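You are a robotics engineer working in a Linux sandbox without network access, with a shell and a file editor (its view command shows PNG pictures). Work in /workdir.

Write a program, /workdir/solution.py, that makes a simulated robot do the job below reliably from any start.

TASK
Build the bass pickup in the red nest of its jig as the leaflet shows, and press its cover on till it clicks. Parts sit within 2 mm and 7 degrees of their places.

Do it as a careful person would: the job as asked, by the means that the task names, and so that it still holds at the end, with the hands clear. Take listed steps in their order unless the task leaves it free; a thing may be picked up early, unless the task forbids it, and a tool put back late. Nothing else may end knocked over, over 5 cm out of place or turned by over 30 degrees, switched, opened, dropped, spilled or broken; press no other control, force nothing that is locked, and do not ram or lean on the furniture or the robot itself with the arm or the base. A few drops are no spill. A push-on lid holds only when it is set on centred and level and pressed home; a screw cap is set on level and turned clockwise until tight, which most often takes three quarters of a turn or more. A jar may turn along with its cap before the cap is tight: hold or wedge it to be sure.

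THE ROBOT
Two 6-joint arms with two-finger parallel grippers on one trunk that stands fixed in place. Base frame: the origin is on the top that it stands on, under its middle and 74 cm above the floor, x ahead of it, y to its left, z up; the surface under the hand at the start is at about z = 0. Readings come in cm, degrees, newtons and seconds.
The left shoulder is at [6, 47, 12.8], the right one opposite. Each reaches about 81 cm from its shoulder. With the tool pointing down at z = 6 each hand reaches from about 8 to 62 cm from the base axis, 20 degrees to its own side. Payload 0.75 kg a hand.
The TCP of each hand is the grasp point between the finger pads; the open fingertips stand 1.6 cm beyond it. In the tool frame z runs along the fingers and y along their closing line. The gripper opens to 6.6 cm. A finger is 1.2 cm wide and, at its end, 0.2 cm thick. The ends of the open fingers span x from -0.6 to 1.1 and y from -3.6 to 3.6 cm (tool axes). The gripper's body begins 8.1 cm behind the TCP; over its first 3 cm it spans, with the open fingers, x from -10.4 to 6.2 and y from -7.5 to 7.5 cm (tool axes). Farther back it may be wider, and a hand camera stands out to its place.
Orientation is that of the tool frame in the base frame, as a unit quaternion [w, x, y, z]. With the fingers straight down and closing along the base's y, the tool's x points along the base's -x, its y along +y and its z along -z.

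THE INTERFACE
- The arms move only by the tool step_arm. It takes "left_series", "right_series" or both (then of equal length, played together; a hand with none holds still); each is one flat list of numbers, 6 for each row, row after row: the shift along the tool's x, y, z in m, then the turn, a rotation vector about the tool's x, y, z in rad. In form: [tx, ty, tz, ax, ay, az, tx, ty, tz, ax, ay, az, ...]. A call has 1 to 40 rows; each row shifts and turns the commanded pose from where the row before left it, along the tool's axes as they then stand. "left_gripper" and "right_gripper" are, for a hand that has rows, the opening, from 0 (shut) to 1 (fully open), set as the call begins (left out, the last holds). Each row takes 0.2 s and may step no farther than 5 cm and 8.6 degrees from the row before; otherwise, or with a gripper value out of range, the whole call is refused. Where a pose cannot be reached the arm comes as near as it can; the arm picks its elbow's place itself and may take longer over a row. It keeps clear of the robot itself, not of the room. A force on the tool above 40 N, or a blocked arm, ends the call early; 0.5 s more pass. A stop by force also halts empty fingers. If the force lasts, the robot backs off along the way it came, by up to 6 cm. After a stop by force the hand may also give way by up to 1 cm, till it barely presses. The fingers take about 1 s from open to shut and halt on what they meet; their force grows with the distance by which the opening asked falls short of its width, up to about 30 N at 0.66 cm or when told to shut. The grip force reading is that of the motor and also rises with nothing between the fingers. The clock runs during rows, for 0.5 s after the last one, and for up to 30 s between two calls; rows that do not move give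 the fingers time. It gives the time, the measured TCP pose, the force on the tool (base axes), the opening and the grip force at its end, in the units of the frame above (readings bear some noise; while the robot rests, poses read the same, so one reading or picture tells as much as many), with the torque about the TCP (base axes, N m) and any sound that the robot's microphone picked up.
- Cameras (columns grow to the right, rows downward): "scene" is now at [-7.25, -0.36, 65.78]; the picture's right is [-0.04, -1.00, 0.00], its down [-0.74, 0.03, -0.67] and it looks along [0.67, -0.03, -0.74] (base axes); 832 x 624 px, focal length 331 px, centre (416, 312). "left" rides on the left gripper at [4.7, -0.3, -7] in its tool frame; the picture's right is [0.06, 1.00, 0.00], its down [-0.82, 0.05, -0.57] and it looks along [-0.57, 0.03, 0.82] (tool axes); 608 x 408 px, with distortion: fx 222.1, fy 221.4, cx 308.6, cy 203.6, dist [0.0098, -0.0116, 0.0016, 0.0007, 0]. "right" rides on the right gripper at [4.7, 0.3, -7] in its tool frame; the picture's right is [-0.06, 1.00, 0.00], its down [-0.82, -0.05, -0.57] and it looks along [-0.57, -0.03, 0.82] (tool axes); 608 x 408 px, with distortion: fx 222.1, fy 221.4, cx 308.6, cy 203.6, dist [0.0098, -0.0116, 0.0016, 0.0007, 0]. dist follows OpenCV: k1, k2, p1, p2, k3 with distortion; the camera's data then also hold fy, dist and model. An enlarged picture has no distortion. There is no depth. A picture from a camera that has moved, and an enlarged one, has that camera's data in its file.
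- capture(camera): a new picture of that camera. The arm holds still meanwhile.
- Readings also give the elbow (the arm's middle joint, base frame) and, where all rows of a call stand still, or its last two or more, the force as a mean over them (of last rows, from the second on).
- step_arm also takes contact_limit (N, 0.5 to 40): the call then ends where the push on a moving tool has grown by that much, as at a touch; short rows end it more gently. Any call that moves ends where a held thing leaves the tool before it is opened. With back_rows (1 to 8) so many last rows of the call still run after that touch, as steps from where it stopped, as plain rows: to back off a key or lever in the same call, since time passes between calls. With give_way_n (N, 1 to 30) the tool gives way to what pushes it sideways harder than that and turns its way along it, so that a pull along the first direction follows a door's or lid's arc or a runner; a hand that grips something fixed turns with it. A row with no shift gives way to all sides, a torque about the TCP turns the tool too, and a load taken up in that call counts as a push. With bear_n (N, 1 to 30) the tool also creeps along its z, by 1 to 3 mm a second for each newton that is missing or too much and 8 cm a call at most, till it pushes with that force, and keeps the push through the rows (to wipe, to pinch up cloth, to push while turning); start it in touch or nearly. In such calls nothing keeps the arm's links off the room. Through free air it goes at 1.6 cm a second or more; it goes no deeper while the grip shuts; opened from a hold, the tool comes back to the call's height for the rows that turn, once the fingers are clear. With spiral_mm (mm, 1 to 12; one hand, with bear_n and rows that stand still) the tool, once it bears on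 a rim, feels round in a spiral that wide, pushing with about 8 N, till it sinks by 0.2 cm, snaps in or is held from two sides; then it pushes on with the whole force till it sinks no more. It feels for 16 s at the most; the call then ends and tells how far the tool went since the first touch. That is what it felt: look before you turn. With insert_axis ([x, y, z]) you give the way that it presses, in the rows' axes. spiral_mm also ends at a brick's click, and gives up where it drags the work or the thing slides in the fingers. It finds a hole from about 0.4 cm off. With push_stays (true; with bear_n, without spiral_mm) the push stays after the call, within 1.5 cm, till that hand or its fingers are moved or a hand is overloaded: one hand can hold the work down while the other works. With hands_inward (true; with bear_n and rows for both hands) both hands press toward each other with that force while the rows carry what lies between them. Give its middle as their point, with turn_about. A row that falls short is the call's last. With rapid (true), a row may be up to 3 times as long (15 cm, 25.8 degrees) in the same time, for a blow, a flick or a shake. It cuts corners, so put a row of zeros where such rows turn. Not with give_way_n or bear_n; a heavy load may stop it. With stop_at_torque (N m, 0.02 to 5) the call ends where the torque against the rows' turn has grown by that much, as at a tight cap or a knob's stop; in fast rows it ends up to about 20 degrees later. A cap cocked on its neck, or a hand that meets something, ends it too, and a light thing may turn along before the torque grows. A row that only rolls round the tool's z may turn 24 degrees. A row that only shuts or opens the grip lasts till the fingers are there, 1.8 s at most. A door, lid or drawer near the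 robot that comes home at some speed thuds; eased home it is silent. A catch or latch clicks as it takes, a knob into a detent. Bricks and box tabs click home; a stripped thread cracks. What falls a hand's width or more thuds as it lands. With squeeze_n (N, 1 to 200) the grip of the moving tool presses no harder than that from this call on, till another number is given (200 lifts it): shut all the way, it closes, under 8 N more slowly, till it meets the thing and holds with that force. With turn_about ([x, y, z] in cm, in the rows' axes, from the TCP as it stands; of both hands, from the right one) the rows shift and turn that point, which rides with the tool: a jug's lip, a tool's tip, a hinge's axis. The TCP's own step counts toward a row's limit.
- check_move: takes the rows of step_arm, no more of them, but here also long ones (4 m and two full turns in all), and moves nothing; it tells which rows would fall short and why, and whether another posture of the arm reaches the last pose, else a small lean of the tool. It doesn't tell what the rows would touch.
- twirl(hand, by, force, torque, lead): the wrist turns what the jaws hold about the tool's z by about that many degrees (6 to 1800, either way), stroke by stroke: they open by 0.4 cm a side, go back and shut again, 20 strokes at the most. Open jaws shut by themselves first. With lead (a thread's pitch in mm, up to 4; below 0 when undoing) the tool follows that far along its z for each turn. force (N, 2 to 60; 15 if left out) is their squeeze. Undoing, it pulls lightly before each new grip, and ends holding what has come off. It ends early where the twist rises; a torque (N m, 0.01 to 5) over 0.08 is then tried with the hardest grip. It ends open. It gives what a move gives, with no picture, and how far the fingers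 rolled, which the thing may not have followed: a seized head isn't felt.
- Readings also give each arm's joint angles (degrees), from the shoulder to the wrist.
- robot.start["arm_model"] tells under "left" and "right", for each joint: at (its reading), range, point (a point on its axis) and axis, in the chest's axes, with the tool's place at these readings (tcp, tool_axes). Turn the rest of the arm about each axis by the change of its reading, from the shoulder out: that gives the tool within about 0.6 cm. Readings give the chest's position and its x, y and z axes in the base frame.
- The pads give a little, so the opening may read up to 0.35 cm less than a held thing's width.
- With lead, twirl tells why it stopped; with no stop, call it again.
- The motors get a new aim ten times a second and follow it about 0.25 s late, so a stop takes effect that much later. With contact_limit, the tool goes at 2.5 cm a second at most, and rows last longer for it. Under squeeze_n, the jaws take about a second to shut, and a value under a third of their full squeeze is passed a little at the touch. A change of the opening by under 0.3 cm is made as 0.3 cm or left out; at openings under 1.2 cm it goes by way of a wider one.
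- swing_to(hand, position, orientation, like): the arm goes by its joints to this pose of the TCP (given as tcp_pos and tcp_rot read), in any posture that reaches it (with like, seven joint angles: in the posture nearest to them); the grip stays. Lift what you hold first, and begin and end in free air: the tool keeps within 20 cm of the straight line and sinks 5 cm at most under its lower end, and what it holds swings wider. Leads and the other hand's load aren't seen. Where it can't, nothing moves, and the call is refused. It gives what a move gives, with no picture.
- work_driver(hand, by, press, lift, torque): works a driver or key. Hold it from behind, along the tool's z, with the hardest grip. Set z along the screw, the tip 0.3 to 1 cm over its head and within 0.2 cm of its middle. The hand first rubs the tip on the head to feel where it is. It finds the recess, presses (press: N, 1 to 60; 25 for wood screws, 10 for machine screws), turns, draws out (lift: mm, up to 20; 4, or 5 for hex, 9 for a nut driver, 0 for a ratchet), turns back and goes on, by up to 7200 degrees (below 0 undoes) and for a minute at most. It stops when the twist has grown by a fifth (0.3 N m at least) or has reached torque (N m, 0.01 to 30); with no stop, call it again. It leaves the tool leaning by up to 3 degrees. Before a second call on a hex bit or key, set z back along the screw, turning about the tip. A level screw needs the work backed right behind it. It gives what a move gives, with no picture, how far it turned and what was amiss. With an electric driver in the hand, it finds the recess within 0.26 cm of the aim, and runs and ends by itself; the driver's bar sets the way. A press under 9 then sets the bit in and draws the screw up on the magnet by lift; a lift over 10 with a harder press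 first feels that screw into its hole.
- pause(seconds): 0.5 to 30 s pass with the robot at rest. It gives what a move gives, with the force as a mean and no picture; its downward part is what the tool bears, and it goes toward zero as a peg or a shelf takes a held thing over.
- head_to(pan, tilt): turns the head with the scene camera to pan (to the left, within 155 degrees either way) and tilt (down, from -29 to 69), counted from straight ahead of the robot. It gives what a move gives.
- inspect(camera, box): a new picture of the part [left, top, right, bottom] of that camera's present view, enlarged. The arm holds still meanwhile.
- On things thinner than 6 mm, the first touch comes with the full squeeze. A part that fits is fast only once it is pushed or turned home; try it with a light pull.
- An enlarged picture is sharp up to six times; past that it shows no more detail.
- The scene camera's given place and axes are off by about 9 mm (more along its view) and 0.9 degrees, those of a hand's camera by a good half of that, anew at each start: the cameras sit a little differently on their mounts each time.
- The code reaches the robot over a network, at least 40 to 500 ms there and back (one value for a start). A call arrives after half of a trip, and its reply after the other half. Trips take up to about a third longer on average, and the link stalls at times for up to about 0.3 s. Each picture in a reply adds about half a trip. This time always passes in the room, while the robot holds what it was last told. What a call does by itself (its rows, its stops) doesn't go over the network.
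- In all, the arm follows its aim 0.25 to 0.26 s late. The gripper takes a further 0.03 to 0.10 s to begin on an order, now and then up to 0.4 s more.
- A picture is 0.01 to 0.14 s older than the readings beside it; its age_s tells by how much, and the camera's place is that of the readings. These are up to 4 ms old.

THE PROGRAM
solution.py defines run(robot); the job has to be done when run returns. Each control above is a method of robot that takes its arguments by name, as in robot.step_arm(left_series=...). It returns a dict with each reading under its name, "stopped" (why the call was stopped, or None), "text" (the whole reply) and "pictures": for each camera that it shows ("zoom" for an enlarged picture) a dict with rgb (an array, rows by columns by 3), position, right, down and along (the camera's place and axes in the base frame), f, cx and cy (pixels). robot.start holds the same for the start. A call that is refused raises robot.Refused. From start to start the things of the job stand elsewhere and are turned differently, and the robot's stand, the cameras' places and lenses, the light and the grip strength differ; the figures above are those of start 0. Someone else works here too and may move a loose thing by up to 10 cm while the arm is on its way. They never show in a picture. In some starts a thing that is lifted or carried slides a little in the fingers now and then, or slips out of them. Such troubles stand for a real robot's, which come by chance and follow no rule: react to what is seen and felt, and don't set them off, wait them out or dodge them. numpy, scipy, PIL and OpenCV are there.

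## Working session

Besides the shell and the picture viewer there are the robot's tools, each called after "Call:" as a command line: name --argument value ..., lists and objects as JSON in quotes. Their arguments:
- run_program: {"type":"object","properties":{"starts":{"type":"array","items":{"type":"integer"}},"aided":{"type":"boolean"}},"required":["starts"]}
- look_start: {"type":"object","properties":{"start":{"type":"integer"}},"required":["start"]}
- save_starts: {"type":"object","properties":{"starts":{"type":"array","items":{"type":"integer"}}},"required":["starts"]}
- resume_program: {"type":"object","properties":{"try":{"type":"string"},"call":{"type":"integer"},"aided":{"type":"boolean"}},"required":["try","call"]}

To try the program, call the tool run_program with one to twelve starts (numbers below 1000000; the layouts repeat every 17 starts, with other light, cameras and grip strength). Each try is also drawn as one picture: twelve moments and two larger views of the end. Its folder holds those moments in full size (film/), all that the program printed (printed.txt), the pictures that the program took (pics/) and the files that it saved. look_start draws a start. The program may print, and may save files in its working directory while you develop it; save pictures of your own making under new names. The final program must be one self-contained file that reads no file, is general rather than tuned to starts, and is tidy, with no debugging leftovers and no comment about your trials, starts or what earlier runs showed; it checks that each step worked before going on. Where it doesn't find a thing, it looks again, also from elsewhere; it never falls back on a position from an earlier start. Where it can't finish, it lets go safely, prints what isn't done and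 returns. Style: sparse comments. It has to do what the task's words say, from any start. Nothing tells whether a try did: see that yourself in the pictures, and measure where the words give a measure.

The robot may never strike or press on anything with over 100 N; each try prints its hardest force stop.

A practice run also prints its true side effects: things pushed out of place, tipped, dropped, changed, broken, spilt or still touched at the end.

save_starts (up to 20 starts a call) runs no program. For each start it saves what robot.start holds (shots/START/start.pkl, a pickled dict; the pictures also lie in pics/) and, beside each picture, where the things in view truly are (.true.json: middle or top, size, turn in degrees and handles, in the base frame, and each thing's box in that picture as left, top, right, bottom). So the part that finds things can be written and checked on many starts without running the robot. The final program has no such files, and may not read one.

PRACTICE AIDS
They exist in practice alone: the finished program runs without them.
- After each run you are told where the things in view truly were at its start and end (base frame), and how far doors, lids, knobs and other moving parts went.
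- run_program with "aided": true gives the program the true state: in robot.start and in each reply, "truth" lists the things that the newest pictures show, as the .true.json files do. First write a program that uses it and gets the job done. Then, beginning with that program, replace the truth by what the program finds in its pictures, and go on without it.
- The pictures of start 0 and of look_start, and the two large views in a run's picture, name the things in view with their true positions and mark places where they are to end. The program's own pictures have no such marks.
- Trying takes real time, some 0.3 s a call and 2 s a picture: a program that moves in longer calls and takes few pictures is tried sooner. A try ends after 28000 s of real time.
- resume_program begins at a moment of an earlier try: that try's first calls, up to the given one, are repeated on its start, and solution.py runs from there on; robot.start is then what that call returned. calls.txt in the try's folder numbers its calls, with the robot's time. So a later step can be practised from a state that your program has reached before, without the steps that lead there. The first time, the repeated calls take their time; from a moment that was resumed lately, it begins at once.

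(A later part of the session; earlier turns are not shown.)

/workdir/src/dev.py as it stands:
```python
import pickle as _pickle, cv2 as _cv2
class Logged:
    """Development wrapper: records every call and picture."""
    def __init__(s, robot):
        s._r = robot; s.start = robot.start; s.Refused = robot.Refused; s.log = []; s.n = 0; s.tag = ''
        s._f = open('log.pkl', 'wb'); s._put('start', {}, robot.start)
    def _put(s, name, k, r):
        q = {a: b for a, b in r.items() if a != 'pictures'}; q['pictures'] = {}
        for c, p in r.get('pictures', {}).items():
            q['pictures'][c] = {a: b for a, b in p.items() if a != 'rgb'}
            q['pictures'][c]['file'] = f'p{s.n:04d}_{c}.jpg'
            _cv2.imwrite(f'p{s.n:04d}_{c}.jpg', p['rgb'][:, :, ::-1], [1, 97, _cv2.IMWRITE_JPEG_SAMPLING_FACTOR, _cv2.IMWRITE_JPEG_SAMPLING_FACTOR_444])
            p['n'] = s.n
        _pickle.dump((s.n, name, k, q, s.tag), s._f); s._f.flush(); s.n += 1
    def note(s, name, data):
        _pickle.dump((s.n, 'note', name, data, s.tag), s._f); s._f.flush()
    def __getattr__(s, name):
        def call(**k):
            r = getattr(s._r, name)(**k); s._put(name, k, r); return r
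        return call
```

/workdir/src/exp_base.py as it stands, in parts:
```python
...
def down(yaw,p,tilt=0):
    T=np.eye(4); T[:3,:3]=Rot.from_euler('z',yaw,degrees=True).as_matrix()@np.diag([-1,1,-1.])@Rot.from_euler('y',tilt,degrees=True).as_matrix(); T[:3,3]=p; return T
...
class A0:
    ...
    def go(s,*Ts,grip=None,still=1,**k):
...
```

Call:
run_program --starts '[17,1,2,5,16]' --aided true

```text
start 17: the program ran to its end; ended at 9 s after 10 calls; force stops 0; side effects: none; picture: runs/004_start17/film.png
truly, at the start (base frame, cm): pickup base plate middle [20.1, 5.5, 1.0], turned -66.0 degrees; bar magnet middle [35.1, -3.9, 0.5], turned -31.0 degrees; maple spacer middle [45.7, 18.6, 0.5], turned 144.0 degrees; wound coil middle [18.3, 22.3, 0.6], turned -168.0 degrees; maple spacer middle [16.4, -20.3, 0.5], turned 75.0 degrees; wound coil middle [34.4, 35.3, 0.6], turned -112.0 degrees; pole piece middle [47.1, 5.2, 1.1], turned -54.0 degrees; pole piece middle [20.9, -21.3, 1.1], turned 67.0 degrees; pole piece middle [38.4, -10.4, 1.1], turned -39.0 degrees; pole piece middle [29.1, -15.7, 1.1], turned -160.0 degrees; pole piece middle [35.7, 25.6, 1.1], turned -94.0 degrees; pole piece middle [62.0, -4.6, 1.1], turned 9.0 degrees; pole piece middle [44.6, 12.5, 1.1], turned -43.0 degrees; pole piece middle [19.8, 14.4, 1.1], turned 159.0 degrees; pickup cover middle [45.4, -4.8, 1.2], turned -103.0 degrees; leaflet middle [61.6, 21.8, 13.3], turned -92.0 degrees
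truly, at the end (base frame, cm): pickup base plate middle [20.1, 5.5, 1.0], turned -66.0 degrees; bar magnet middle [35.1, -3.9, 0.5], turned -31.0 degrees; maple spacer middle [45.7, 18.6, 0.5], turned 144.0 degrees; wound coil middle [18.3, 22.3, 0.6], turned -168.0 degrees; maple spacer middle [16.4, -20.3, 0.5], turned 75.0 degrees; wound coil middle [34.4, 35.3, 0.6], turned -112.0 degrees; pole piece middle [47.1, 5.2, 1.1], turned -54.0 degrees; pole piece middle [20.9, -21.3, 1.1], turned 67.0 degrees; pole piece middle [38.4, -10.4, 1.1], turned -39.0 degrees; pole piece middle [29.1, -15.7, 1.1], turned -160.0 degrees; pole piece middle [35.7, 25.6, 1.1], turned -94.0 degrees; pole piece middle [62.0, -4.6, 1.1], turned 9.0 degrees; pole piece middle [44.6, 12.5, 1.1], turned -43.0 degrees; pole piece middle [19.8, 14.4, 1.1], turned 159.0 degrees; pickup cover middle [45.4, -4.8, 1.2], turned -103.0 degrees; lower cross brace middle [34.9, -40.0, 0.8], turned 0.0 degrees

start 1: the program ran to its end; ended at 10 s after 10 calls; force stops 0; side effects: none; picture: runs/004_start1/film.png
truly, at the start (base frame, cm): pickup base plate middle [39.4, 7.3, 1.8], turned 140.0 degrees; bar magnet middle [37.4, 12.6, 0.5], turned 142.0 degrees; maple spacer middle [36.6, -26.0, 0.5], turned -18.0 degrees; wound coil middle [8.4, 0.7, 0.6], turned -80.0 degrees; maple spacer middle [14.4, -9.5, 0.5], turned -34.0 degrees; wound coil middle [34.0, 25.8, 0.6], turned 65.0 degrees; pole piece middle [22.4, 4.2, 1.1], turned -27.0 degrees; pole piece middle [23.5, -10.5, 1.1], turned 57.0 degrees; pole piece middle [16.2, -15.6, 1.1], turned -89.0 degrees; pole piece middle [15.2, -0.4, 1.1], turned 10.0 degrees; pole piece middle [45.3, -3.4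, 1.1], turned 73.0 degrees; pole piece middle [29.6, -34.5, 1.1], turned 98.0 degrees; pole piece middle [48.0, -21.6, 1.1], turned -85.0 degrees; pole piece middle [30.2, -13.0, 1.1], turned -99.0 degrees; pickup cover middle [45.7, -14.2, 1.2], turned -90.0 degrees; end block middle [41.9, -41.0, 3.3], turned -10.0 degrees
truly, at the end (base frame, cm): pickup base plate middle [39.4, 7.3, 1.8], turned 140.0 degrees; bar magnet middle [37.4, 12.6, 0.5], turned 142.0 degrees; maple spacer middle [36.6, -26.0, 0.5], turned -18.0 degrees; wound coil middle [8.4, 0.7, 0.6], turned -80.0 degrees; maple spacer middle [14.4, -9.5, 0.5], turned -34.0 degrees; wound coil middle [34.0, 25.8, 0.6], turned 65.0 degrees; pole piece middle [22.4, 4.2, 1.1], turned -27.0 degrees; pole piece middle [23.5, -10.5, 1.1], turned 57.0 degrees; pole piece middle [16.2, -15.6, 1.1], turned -89.0 degrees; pole piece middle [15.2, -0.4, 1.1], turned 10.0 degrees; pole piece middle [45.3, -3.4, 1.1], turned 73.0 degrees; pole piece middle [29.6, -34.5, 1.1], turned 98.0 degrees; pole piece middle [48.0, -21.6, 1.1], turned -85.0 degrees; pole piece middle [30.2, -13.0, 1.1], turned -99.0 degrees; pickup cover middle [45.7, -14.2, 1.2], turned -90.0 degrees; flat brace middle [27.9, -46.0, 1.1], turned 0.0 degrees

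start 2: the program ran to its end; ended at 12 s after 10 calls; force stops 0; side effects: none; picture: runs/004_start2/film.png
truly, at the start (base frame, cm): pickup base plate middle [20.3, 20.9, 1.4], turned -108.0 degrees; bar magnet middle [23.2, 9.9, 0.5], turned 123.0 degrees; maple spacer middle [21.8, 0.1, 0.5], turned -72.0 degrees; wound coil middle [44.6, 4.1, 0.6], turned 128.0 degrees; maple spacer middle [22.6, -14.0, 0.5], turned 88.0 degrees; wound coil middle [33.3, 23.5, 0.6], turned 159.0 degrees; pole piece middle [37.3, -9.4, 1.1], turned 175.0 degrees; pole piece middle [36.3, 13.4, 1.1], turned -15.0 degrees; pole piece middle [29.5, -29.2, 1.1], turned 117.0 degrees; pole piece middle [31.1, -7.7, 1.1], turned 170.0 degrees; pole piece middle [14.4, -7.0, 1.1], turned -171.0 degrees; pole piece middle [37.6, 3.7, 1.9], turned 65.0 degrees; pole piece middle [19.5, -9.8, 1.1], turned -169.0 degrees; pole piece middle [17.1, -21.5, 1.1], turned -153.0 degrees; pickup cover middle [41.5, -16.8, 1.2], turned -58.0 degrees; end block middle [41.9, -36.0, 3.3], turned -10.0 degrees
truly, at the end (base frame, cm): pickup base plate middle [20.3, 20.9, 1.4], turned -108.0 degrees; bar magnet middle [23.2, 9.9, 0.5], turned 123.0 degrees; maple spacer middle [21.8, 0.1, 0.5], turned -72.0 degrees; wound coil middle [44.6, 4.1, 0.6], turned 128.0 degrees; maple spacer middle [22.6, -14.0, 0.5], turned 88.0 degrees; wound coil middle [33.3, 23.5, 0.6], turned 159.0 degrees; pole piece middle [37.3, -9.4, 1.1], turned 175.0 degrees; pole piece middle [36.3, 13.4, 1.1], turned -15.0 degrees; pole piece middle [29.5, -29.2, 1.1], turned 117.0 degrees; pole piece middle [31.1, -7.7, 1.1], turned 170.0 degrees; pole piece middle [14.4, -7.0, 1.1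], turned -171.0 degrees; pole piece middle [37.6, 3.7, 1.9], turned 65.0 degrees; pole piece middle [19.5, -9.8, 1.1], turned -169.0 degrees; pole piece middle [17.1, -21.5, 1.1], turned -153.0 degrees; pickup cover middle [41.5, -16.8, 1.2], turned -58.0 degrees; transverse bar middle [30.4, -45.7, 0.8], turned 0.0 degrees

start 5: the program ran to its end; ended at 7 s after 10 calls; force stops 0; side effects: none; picture: runs/004_start5/film.png
truly, at the start (base frame, cm): pickup base plate middle [19.0, 29.8, 1.0], turned -34.0 degrees; bar magnet middle [19.5, 13.7, 0.5], turned -146.0 degrees; maple spacer middle [28.0, -30.4, 0.5], turned -87.0 degrees; wound coil middle [35.3, 20.0, 0.6], turned 174.0 degrees; maple spacer middle [16.5, -13.6, 0.5], turned -5.0 degrees; wound coil middle [32.1, 27.7, 0.6], turned -45.0 degrees; pole piece middle [14.4, 1.3, 1.1], turned -140.0 degrees; pole piece middle [45.7, -6.0, 1.1], turned 175.0 degrees; pole piece middle [22.1, -6.5, 1.1], turned -116.0 degrees; pole piece middle [26.1, 2.2, 1.1], turned -125.0 degrees; pole piece middle [43.0, 8.2, 1.1], turned 28.0 degrees; pole piece middle [18.0, -7.2, 1.1], turned 47.0 degrees; pole piece middle [41.7, 14.2, 1.1], turned 40.0 degrees; pole piece middle [28.0, 6.5, 0.5], turned 90.0 degrees; pickup cover middle [14.7, -28.5, 1.2], turned 51.0 degrees; neck block middle [44.4, -43.5, 2.9], turned 0.0 degrees
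truly, at the end (base frame, cm): pickup base plate middle [19.0, 29.8, 1.0], turned -34.0 degrees; bar magnet middle [19.5, 13.7, 0.5], turned -146.0 degrees; maple spacer middle [28.0, -30.4, 0.5], turned -87.0 degrees; wound coil middle [35.3, 20.0, 0.6], turned 174.0 degrees; maple spacer middle [16.5, -13.6, 0.5], turned -5.0 degrees; wound coil middle [32.1, 27.7, 0.6], turned -45.0 degrees; pole piece middle [14.4, 1.3, 1.1], turned -140.0 degrees; pole piece middle [45.7, -6.0, 1.1], turned 175.0 degrees; pole piece middle [22.1, -6.5, 1.1], turned -116.0 degrees; pole piece middle [26.1, 2.2, 1.1], turned -125.0 degrees; pole piece middle [43.0, 8.2, 1.1], turned 28.0 degrees; pole piece middle [18.0, -7.2, 1.1], turned 47.0 degrees; pole piece middle [41.7, 14.2, 1.1], turned 40.0 degrees; pole piece middle [28.0, 6.5, 0.5], turned 90.0 degrees; pickup cover middle [14.7, -28.5, 1.2], turned 51.0 degrees; transverse bar middle [30.4, -45.7, 0.8], turned 0.0 degrees

start 16: the program ran to its end; ended at 8 s after 10 calls; force stops 0; side effects: none; picture: runs/004_start16/film.png
truly, at the start (base frame, cm): pickup base plate middle [23.9, 20.3, 1.0], turned -159.0 degrees; bar magnet middle [28.1, 29.6, 0.5], turned 162.0 degrees; maple spacer middle [33.7, 24.7, 0.5], turned 81.0 degrees; wound coil middle [14.9, 7.2, 0.6], turned 59.0 degrees; maple spacer middle [34.2, -19.6, 0.5], turned -60.0 degrees; wound coil middle [47.2, 35.8, 0.6], turned -117.0 degrees; pole piece middle [43.6, 10.3, 1.1], turned -156.0 degrees; pole piece middle [34.6, -6.4, 1.1], turned 30.0 degrees; pole piece middle [41.6, 19.8, 1.1], turned -166.0 degrees; pole piece middle [26.0, 2.4, 1.1], turned 167.0 degrees; pole piece middle [48.5, 23.5, 1.1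], turned 40.0 degrees; pole piece middle [42.9, -15.1, 1.1], turned -85.0 degrees; pole piece middle [34.9, 5.8, 1.9], turned -24.0 degrees; pole piece middle [21.3, 8.9, 1.1], turned 93.0 degrees; pickup cover middle [45.9, 1.2, 1.2], turned -98.0 degrees; end block middle [41.9, -26.0, 3.3], turned -10.0 degrees
truly, at the end (base frame, cm): pickup base plate middle [23.9, 20.3, 1.0], turned -159.0 degrees; bar magnet middle [28.1, 29.6, 0.5], turned 162.0 degrees; maple spacer middle [33.7, 24.7, 0.5], turned 81.0 degrees; wound coil middle [14.9, 7.2, 0.6], turned 59.0 degrees; maple spacer middle [34.2, -19.6, 0.5], turned -60.0 degrees; wound coil middle [47.2, 35.8, 0.6], turned -117.0 degrees; pole piece middle [43.6, 10.3, 1.1], turned -156.0 degrees; pole piece middle [34.6, -6.4, 1.1], turned 30.0 degrees; pole piece middle [41.6, 19.8, 1.1], turned -166.0 degrees; pole piece middle [26.0, 2.4, 1.1], turned 167.0 degrees; pole piece middle [48.5, 23.5, 1.1], turned 40.0 degrees; pole piece middle [42.9, -15.1, 1.1], turned -85.0 degrees; pole piece middle [34.9, 5.8, 1.9], turned -24.0 degrees; pole piece middle [21.3, 8.9, 1.1], turned 93.0 degrees; pickup cover middle [45.9, 1.2, 1.2], turned -98.0 degrees; lower cross brace middle [34.9, -40.0, 0.8], turned 0.0 degrees
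```

```bash
cd /workdir; cat > ld.py <<'EOF'
import pickle,cv2,numpy as np,glob
np.set_printoptions(precision=2,suppress=True,linewidth=200)
def load(d):
    out=[]
    with open(f'{d}/log.pkl','rb') as f:
        while True:
            try: out.append(pickle.load(f))
            except Exception: break
    return out
def pic(d,e):
    p=dict(list(e[3]['pictures'].values())[0]); p['rgb']=cv2.imread(f"{d}/{p['file']}")[:,:,::-1].copy(); p['n']=e[0]; return p
def show(name,ims,cols=2,scale=1.0):
    ims=[cv2.resize(i,None,fx=scale,fy=scale,interpolation=cv2.INTER_AREA) if scale!=1 else i for i in ims]
    h=max(i.shape[0] for i in ims); w=max(i.shape[1] for i in ims); rows=(len(ims)+cols-1)//cols
    W=np.zeros((h*rows,w*cols,3),np.uint8)
    for k,i in enumerate(ims):
        if i.ndim==2: i=np.dstack([i]*3)
        W[(k//cols)*h:(k//cols)*h+i.shape[0],(k%cols)*w:(k%cols)*w+i.shape[1]]=i
    cv2.imwrite(f'/workdir/v/{name}.png',W[:,:,::-1])
EOF
python3 - <<'EOF'
from ld import *
d='runs/004_start16'; L=load(d)
show('a',[pic(d,e)['rgb'] for e in L if e[1]=='inspect'],3,0.7)
print([e for e in L if e[1]=='inspect'][1][3]['truth'][:3])
EOF
```

```text
[{'name': 'pickup base plate', 'centre': [23.9, 20.3, 1.0], 'size': [9.5, 5.3, 1.9], 'yaw': -159.0, 'tilt': 0, 'foot_top_z': [0.0, 1.9]}, {'name': 'bar magnet', 'centre': [28.1, 29.6, 0.5], 'size': [6.6, 1.2, 0.9], 'yaw': 162.0, 'tilt': 2, 'foot_top_z': [0.0, 1.1]}, {'name': 'maple spacer', 'centre': [33.7, 24.7, 0.5], 'size': [6.0, 0.5, 0.9], 'yaw': 81.0, 'tilt': 0, 'foot_top_z': [0.0, 0.9]}]
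```

View /workdir/v/a.png

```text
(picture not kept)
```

```bash
cd /workdir; cat > src/e2.py <<'EOF'
def run(robot):
    robot=Logged(robot); L=A0(robot,'left'); R=A0(robot,'right')
    R.go(down(0,[22,-50,24]))
    def look(tag,P,yaw,h,xoff=0.0,tilt=0,box=(124,0,484,270),grip=None):
        robot.tag=tag
        T=down(yaw,P,tilt); T[:3,3]=np.array(P)-T[:3,:3]@np.array([xoff,0,h])
        L.go(T,still=3,grip=grip)
        robot.inspect(camera='left',box=list(box))
    J=[34.3,13.5,1]
    look('jig',J,0,16); robot.capture(camera='left')
    for yaw in (0,-45,-90,-135,-180):
        look('jig',J,yaw,12); look('jig',J,yaw,7,1)
    for yaw in (-90,0,45,90):
        look('jig',J,yaw,10)
    look('jig',J,-50,10,tilt=20);look('jig',J,-50,10,tilt=-20)
    B=[20.1,5.5,0.5]
    look('base',B,-66,12)
    for yaw in (-66,-156,-110,24): look('base',B,yaw,6,1)
    C=[18.3,22.3,1.2]
    look('coil',C,12,12)
    for yaw in (12,-40,-78): look('coil',C,yaw,5,1)
    look('coil',C,-78,7,1,tilt=-25)
    P=[19.8,14.4,2.1]
    look('pole',P,-50,4,1,box=(244,60,364,150)); look('pole',P,-50,4,-1,box=(244,80,364,170))
    S=[45.7,18.6,0.9]
    look('spacer',S,-36,10)
    for yaw in (-36,-80): look('spacer',S,yaw,5,1)
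    robot.tag='fingers'
    L.go(down(-60,[25,20,12]))
    for g in (1,0.8,0.35,0.15,0):
        L.go(L.cmd,grip=g,still=6); robot.inspect(camera='left',box=[184,120,434,308]); robot.capture(camera='left')
    L.go(down(0,[28,50,24]),grip=1)
    def lookr(tag,P,yaw,h,xoff=0.0,tilt=0,box=(124,0,484,270)):
        robot.tag=tag
        T=down(yaw,P,tilt); T[:3,3]=np.array(P)-T[:3,:3]@np.array([xoff,0,h])
        R.go(T,still=3)
        robot.inspect(camera='right',box=list(box))
    lookr('rack',[27,-8,1.2],60,16)
    lookr('rack',[27,-8,1.2],0,12)
    lookr('magnet',[35.1,-3.9,0.9],10,6,1)
    lookr('magnet',[35.1,-3.9,0.9],100,6,1)
    for yaw in (77,30): lookr('cover',[44.4,-5.9,2.3],yaw,7,1,tilt=10 if yaw==77 else 0)
EOF
cat src/dev.py src/exp_base.py src/e2.py > solution.py
```

```text
(no output)
```

Call:
run_program --starts '[0]' --aided true

```text
start 0: the program ran to its end; ended at 145 s after 95 calls; force stops 0; side effects: none; picture: runs/005_start0/film.png
truly, at the start (base frame, cm): pickup base plate middle [20.1, 5.5, 1.0], turned -66.0 degrees; bar magnet middle [35.1, -3.9, 0.5], turned -31.0 degrees; maple spacer middle [45.7, 18.6, 0.5], turned 144.0 degrees; wound coil middle [18.3, 22.3, 0.6], turned -168.0 degrees; maple spacer middle [16.4, -20.3, 0.5], turned 75.0 degrees; wound coil middle [34.4, 35.3, 0.6], turned -112.0 degrees; pole piece middle [47.1, 5.1, 1.1], turned -54.0 degrees; pole piece middle [20.9, -21.3, 1.1], turned 67.0 degrees; pole piece middle [38.4, -10.5, 1.1], turned -39.0 degrees; pole piece middle [29.1, -15.8, 1.1], turned -160.0 degrees; pole piece middle [35.7, 25.6, 1.1], turned -94.0 degrees; pole piece middle [62.0, -4.6, 1.1], turned 9.0 degrees; pole piece middle [44.7, 12.5, 1.1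], turned -43.0 degrees; pole piece middle [19.8, 14.4, 1.1], turned 159.0 degrees; pickup cover middle [45.4, -4.9, 1.2], turned -103.0 degrees; leaflet middle [61.7, 21.7, 13.3], turned -92.0 degrees
truly, at the end (base frame, cm): pickup base plate middle [20.1, 5.5, 1.0], turned -66.0 degrees; bar magnet middle [35.1, -3.9, 0.5], turned -31.0 degrees; maple spacer middle [45.7, 18.6, 0.5], turned 144.0 degrees; wound coil middle [18.3, 22.3, 0.6], turned -168.0 degrees; maple spacer middle [16.4, -20.3, 0.5], turned 75.0 degrees; wound coil middle [34.4, 35.3, 0.6], turned -112.0 degrees; pole piece middle [47.1, 5.1, 1.1], turned -54.0 degrees; pole piece middle [20.9, -21.3, 1.1], turned 67.0 degrees; pole piece middle [38.4, -10.5, 1.1], turned -39.0 degrees; pole piece middle [29.1, -15.8, 1.1], turned -160.0 degrees; pole piece middle [35.7, 25.6, 1.1], turned -94.0 degrees; pole piece middle [62.0, -4.6, 1.1], turned 9.0 degrees; pole piece middle [19.8, 14.4, 1.1], turned 159.0 degrees; pickup cover middle [45.4, -4.9, 1.2], turned -103.0 degrees; end block middle [41.9, -26.0, 3.3], turned -10.0 degrees; short finger brace middle [33.4, -26.5, 0.6], turned 0.0 degrees
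```

```bash
cd /workdir; python3 - <<'EOF'
from ld import *
d='runs/005_start0'; L=load(d)
E=[e for e in L if e[1]=='inspect']
print([(e[0],e[4]) for e in E])
show('a',[pic(d,E[i])['rgb'] for i in (0,2,5,6,17+1,20,23,24,25,27,30,31)],4,0.5)
F=[e for e in L if e[4]=='fingers' and e[1] in('inspect','capture')]
show('b',[cv2.resize(pic(d,F[i])['rgb'],(832,624)) for i in (0,4,6,8,5,9)],3,0.6)
print([e[3]['left_width'] for e in L if e[4]=='fingers' and e[1]=='step_arm'])
print({k:v for k,v in pic(d,F[0]).items() if k!='rgb'})
EOF
```

```text
[(3, 'jig'), (6, 'jig'), (8, 'jig'), (10, 'jig'), (12, 'jig'), (14, 'jig'), (16, 'jig'), (18, 'jig'), (20, 'jig'), (22, 'jig'), (24, 'jig'), (26, 'jig'), (28, 'jig'), (30, 'jig'), (32, 'jig'), (34, 'jig'), (36, 'jig'), (38, 'base'), (40, 'base'), (42, 'base'), (44, 'base'), (46, 'base'), (48, 'coil'), (50, 'coil'), (52, 'coil'), (54, 'coil'), (56, 'coil'), (58, 'pole'), (60, 'pole'), (62, 'spacer'), (64, 'spacer'), (66, 'spacer'), (69, 'fingers'), (72, 'fingers'), (75, 'fingers'), (78, 'fingers'), (81, 'fingers'), (85, 'rack'), (87, 'rack'), (89, 'magnet'), (91, 'magnet'), (93, 'cover'), (95, 'cover')]
[6.6, 6.6, 5.3, 2.3, 1.01, 0.0, 6.6]
{'position': array([22.48, 23.85, 18.44]), 'right': array([0.83, 0.55, 0.01]), 'down': array([ 0.45, -0.69,  0.57]), 'along': array([ 0.32, -0.47, -0.82]), 'f': 483.0, 'cx': 303.4, 'cy': 182.5, 'age_s': 0.042, 'file': 'p0069_zoom.jpg', 'n': 69}
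```

View /workdir/v/a.png

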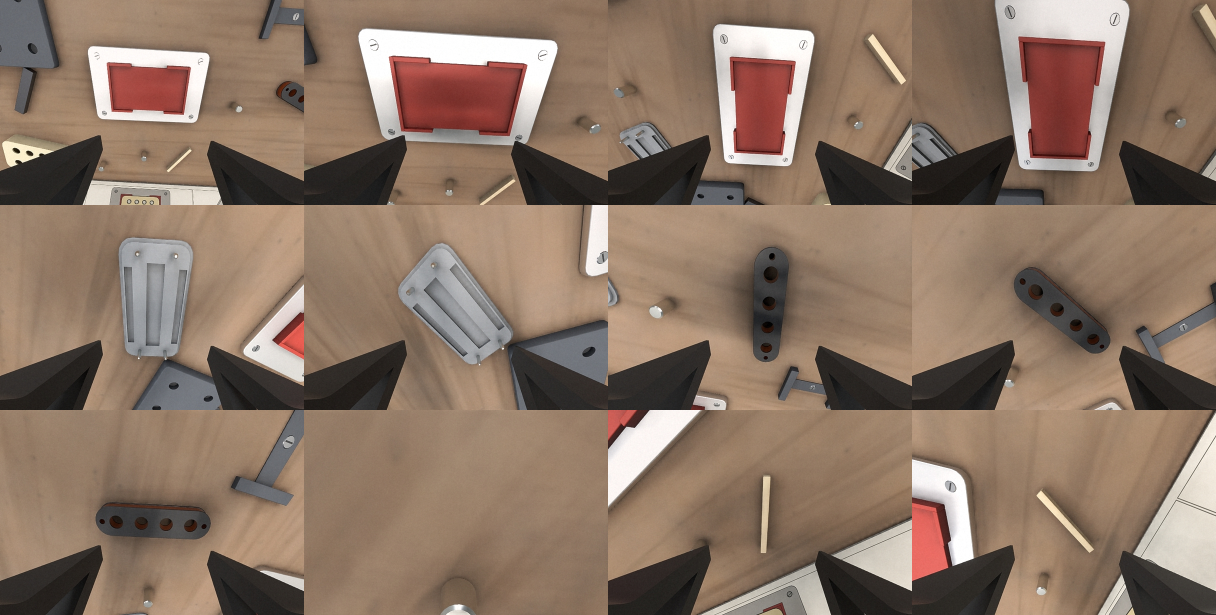

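View /workdir/v/b.png

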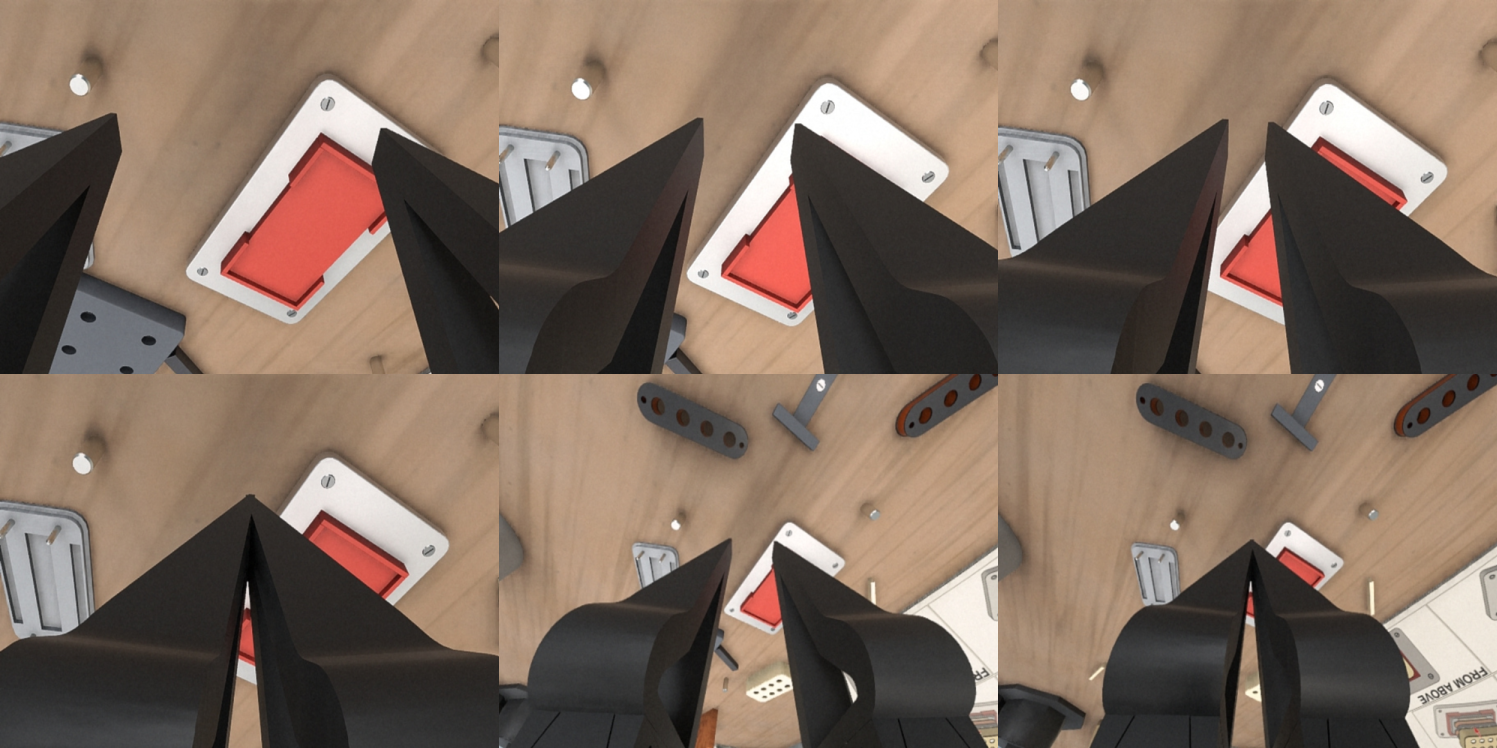

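```bash
cd /workdir; python3 - <<'EOF'
from ld import *
d='runs/005_start0'; L=load(d)
E={e[0]:e for e in L if e[1]=='inspect'}
up=lambda i:cv2.resize(i,None,fx=1.3,fy=1.3,interpolation=cv2.INTER_CUBIC)
show('a',[up(pic(d,E[i])['rgb']) for i in (8,42,56,60,93,89)],2,1)
EOF
```

```text
(no output)
```

View /workdir/v/a.png

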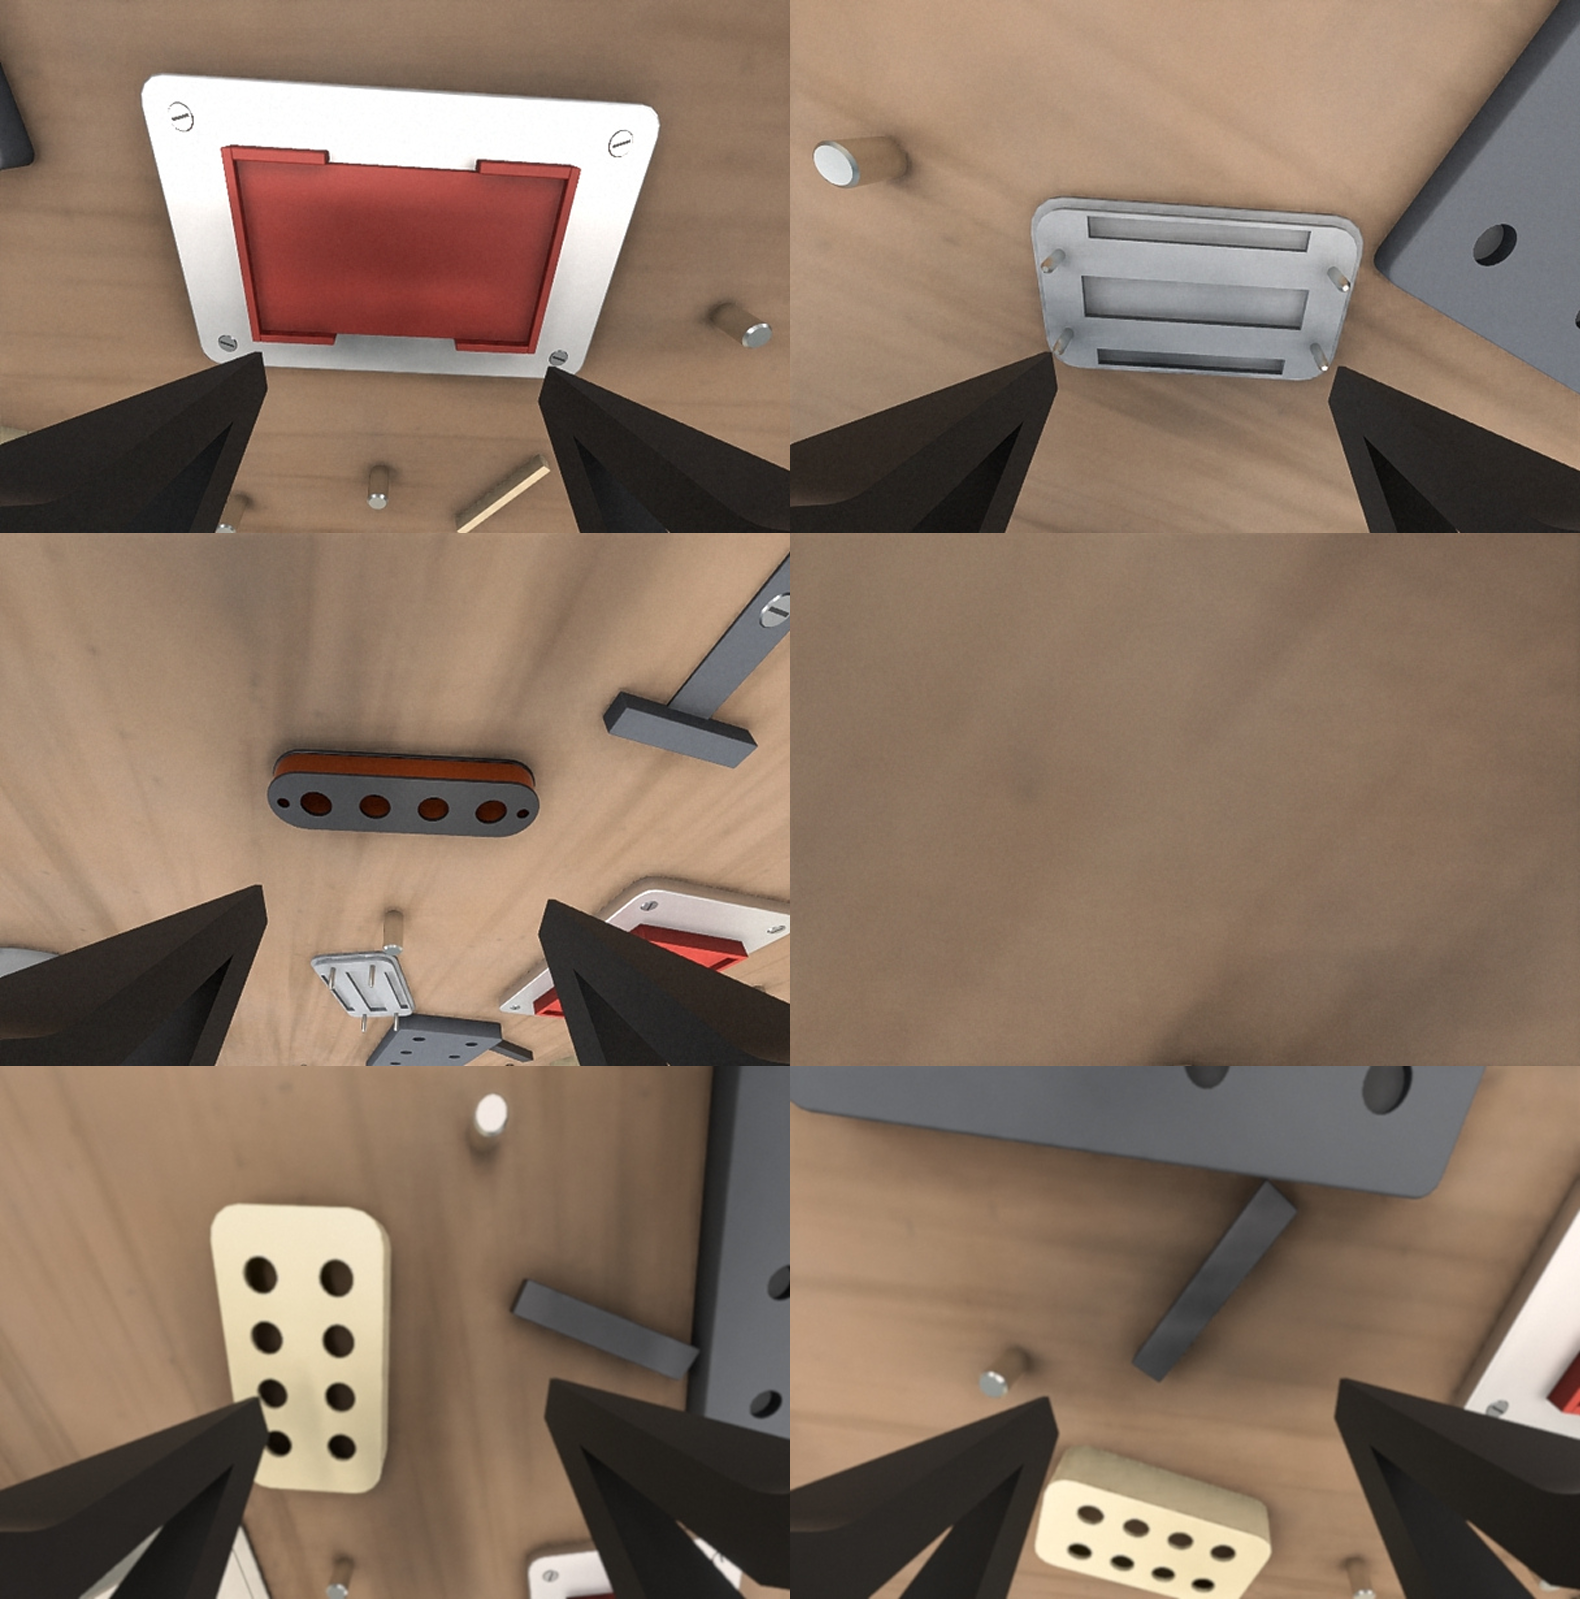

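```bash
cd /workdir; python3 - <<'EOF'
from ld import *
def bp(f,cx,cy,uv,z):
    pos=np.array([-7.25,-0.36,65.78]);r=np.array([-0.0417,-0.9991,0]);d=np.array([-0.7391,0.0309,-0.6729]);a=np.array([0.6723,-0.0281,-0.7397])
    v=a+r*(uv[0]-cx)/f+d*(uv[1]-cy)/f
    return pos+v*(z-pos[2])/v[2]
def rep(name,c,pts):
    print(name)
    P={k:bp(*c,uv,z) for k,(uv,z) in pts.items()}
    ks=list(P)[:4]; o=np.mean([P[k] for k in ks],0); ex=(P[ks[1]]-P[ks[0]]+P[ks[3]]-P[ks[2]]); ex[2]=0; ex/=np.linalg.norm(ex); ey=np.cross([0,0,1],ex)
    print(' o',o,np.degrees(np.arctan2(ex[1],ex[0])))
    print('  ',{k:(round(float((p-o)@ex),2),round(float((p-o)@ey),2)) for k,p in P.items()})
rep('jig',(2502.1,915.2,-126.7),dict(TL=((241,212),1.6),TR=((573,198),1.6),BL=((216,382),1.6),BR=((567,369),1.6),w1=((335,209),1.6),w2=((478,204),1.6),in1=((250,219),1.6),s1=((208,215),.8),s2=((617,197),.8),s3=((174,418),.8),s4=((608,398),.8),top=((400,182),.8),left=((157,320),.8),right=((650,300),.8),bot=((400,437),.8),botf=((400,452),0),floor=((400,221),1.1),floorb=((400,371),1.1),BLf=((220,396),.8)))
rep('base',(2752.3,757.1,-649.0),dict(a=((314,337),.55),b=((567,217),.55),c=((332,381),.55),d=((587,262),.55),g1=((303,271),.55),g2=((530,168),.55),g3=((310,292),.55),g4=((361,417),.55),g5=((368,438),.55),p1=((282,327),.55),p1t=((277,301),1.9),p2=((575,190),.55),p2t=((575,164),1.9),p3=((316,416),.55),p3t=((312,391),1.9),p4t=((615,247),1.9),e1=((480,384),.55),e2=((484,394),.25),e3=((279,400),.55),e4=((272,403),.25)))
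rep('cover',(2752.3,257.9,99.8),dict(a=((228,152),2.3),b=((412,177),2.3),c=((213,211),2.3),d=((400,237),2.3),e=((289,160),2.3),r=((430,178),2.3),top=((330,129),2.3),l=((158,180),2.3)))
rep('coil',(1720.2,1045.2,-197.6),dict(a=((409,559),1.2),b=((406,360),1.2),c=((409,559),1.2),d=((406,360),1.2),h1=((406,385),1.2),h2=((407,432),1.2),h1r=((420,385),1.2),s=((411,360),1.2),e=((378,450),1.2),t=((408,348),1.2)))
rep('rest',(1720.2,1045.2,-197.6),dict(a=((200,250),1.),b=((366,243),1.),c=((169,350),1.),d=((345,342),1.),e=((219,249),1),f=((345,243),1),g=((260,288),.2),h=((260,319),.2)))
EOF
```

```text
jig
 o [34.85 13.42  1.6 ] -89.70448716305138
   {'TL': (-5.15, 3.0), 'TR': (5.07, 3.04), 'BL': (-5.08, -3.0), 'BR': (5.16, -3.04), 'w1': (-2.26, 2.98), 'w2': (2.14, 2.96), 'in1': (-4.84, 2.72), 's1': (-6.4, 3.5), 's2': (6.34, 3.58), 's3': (-6.37, -3.67), 's4': (6.31, -3.59), 'top': (-0.52, 4.48), 'left': (-7.39, -0.27), 'right': (7.47, -0.26), 'bot': (0.3, -4.6), 'botf': (0.18, -4.64), 'floor': (-0.32, 2.78), 'floorb': (0.16, -2.57), 'BLf': (-5.13, -2.99)}
base
 o [21.13  5.91  0.55] -65.70623204605401
   {'a': (-3.35, 0.6), 'b': (3.36, 0.64), 'c': (-3.34, -0.6), 'd': (3.32, -0.64), 'g1': (-3.0, 2.28), 'g2': (3.05, 2.25), 'g3': (-3.04, 1.7), 'g4': (-3.03, -1.72), 'g5': (-3.06, -2.26), 'p1': (-3.95, 1.18), 'p1t': (-3.88, 1.22), 'p2': (3.83, 1.2), 'p2t': (3.9, 1.21), 'p3': (-3.98, -1.22), 'p3t': (-3.89, -1.19), 'p4t': (3.89, -1.18), 'e1': (-0.21, -2.26), 'e2': (-0.19, -2.4), 'e3': (-4.63, -0.46), 'e4': (-4.8, -0.33)}
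cover
 o [46.53 -4.27  2.3 ] -102.62935332029585
   {'a': (-2.84, 1.2), 'b': (2.85, 1.2), 'c': (-2.85, -1.2), 'd': (2.83, -1.2), 'e': (-0.94, 1.21), 'r': (3.4, 1.26), 'top': (0.09, 2.69), 'l': (-4.72, -0.29)}
coil
 o [19.17 22.61  1.2 ] 12.42075988385923
   {'a': (-3.89, -0.0), 'b': (3.89, -0.0), 'c': (-3.89, -0.0), 'd': (3.89, -0.0), 'h1': (2.85, 0.01), 'h2': (0.94, 0.0), 'h1r': (2.71, -0.51), 's': (3.84, -0.19), 'e': (0.5, 1.07), 't': (4.38, -0.08)}
rest
 o [26.05 29.57  1.  ] -89.66291459572818
   {'a': (-3.4, 2.16), 'b': (3.35, 2.15), 'c': (-3.41, -2.16), 'd': (3.46, -2.15), 'e': (-2.64, 2.17), 'f': (2.49, 2.2), 'g': (-0.87, 0.75), 'h': (-0.52, -0.61)}
```

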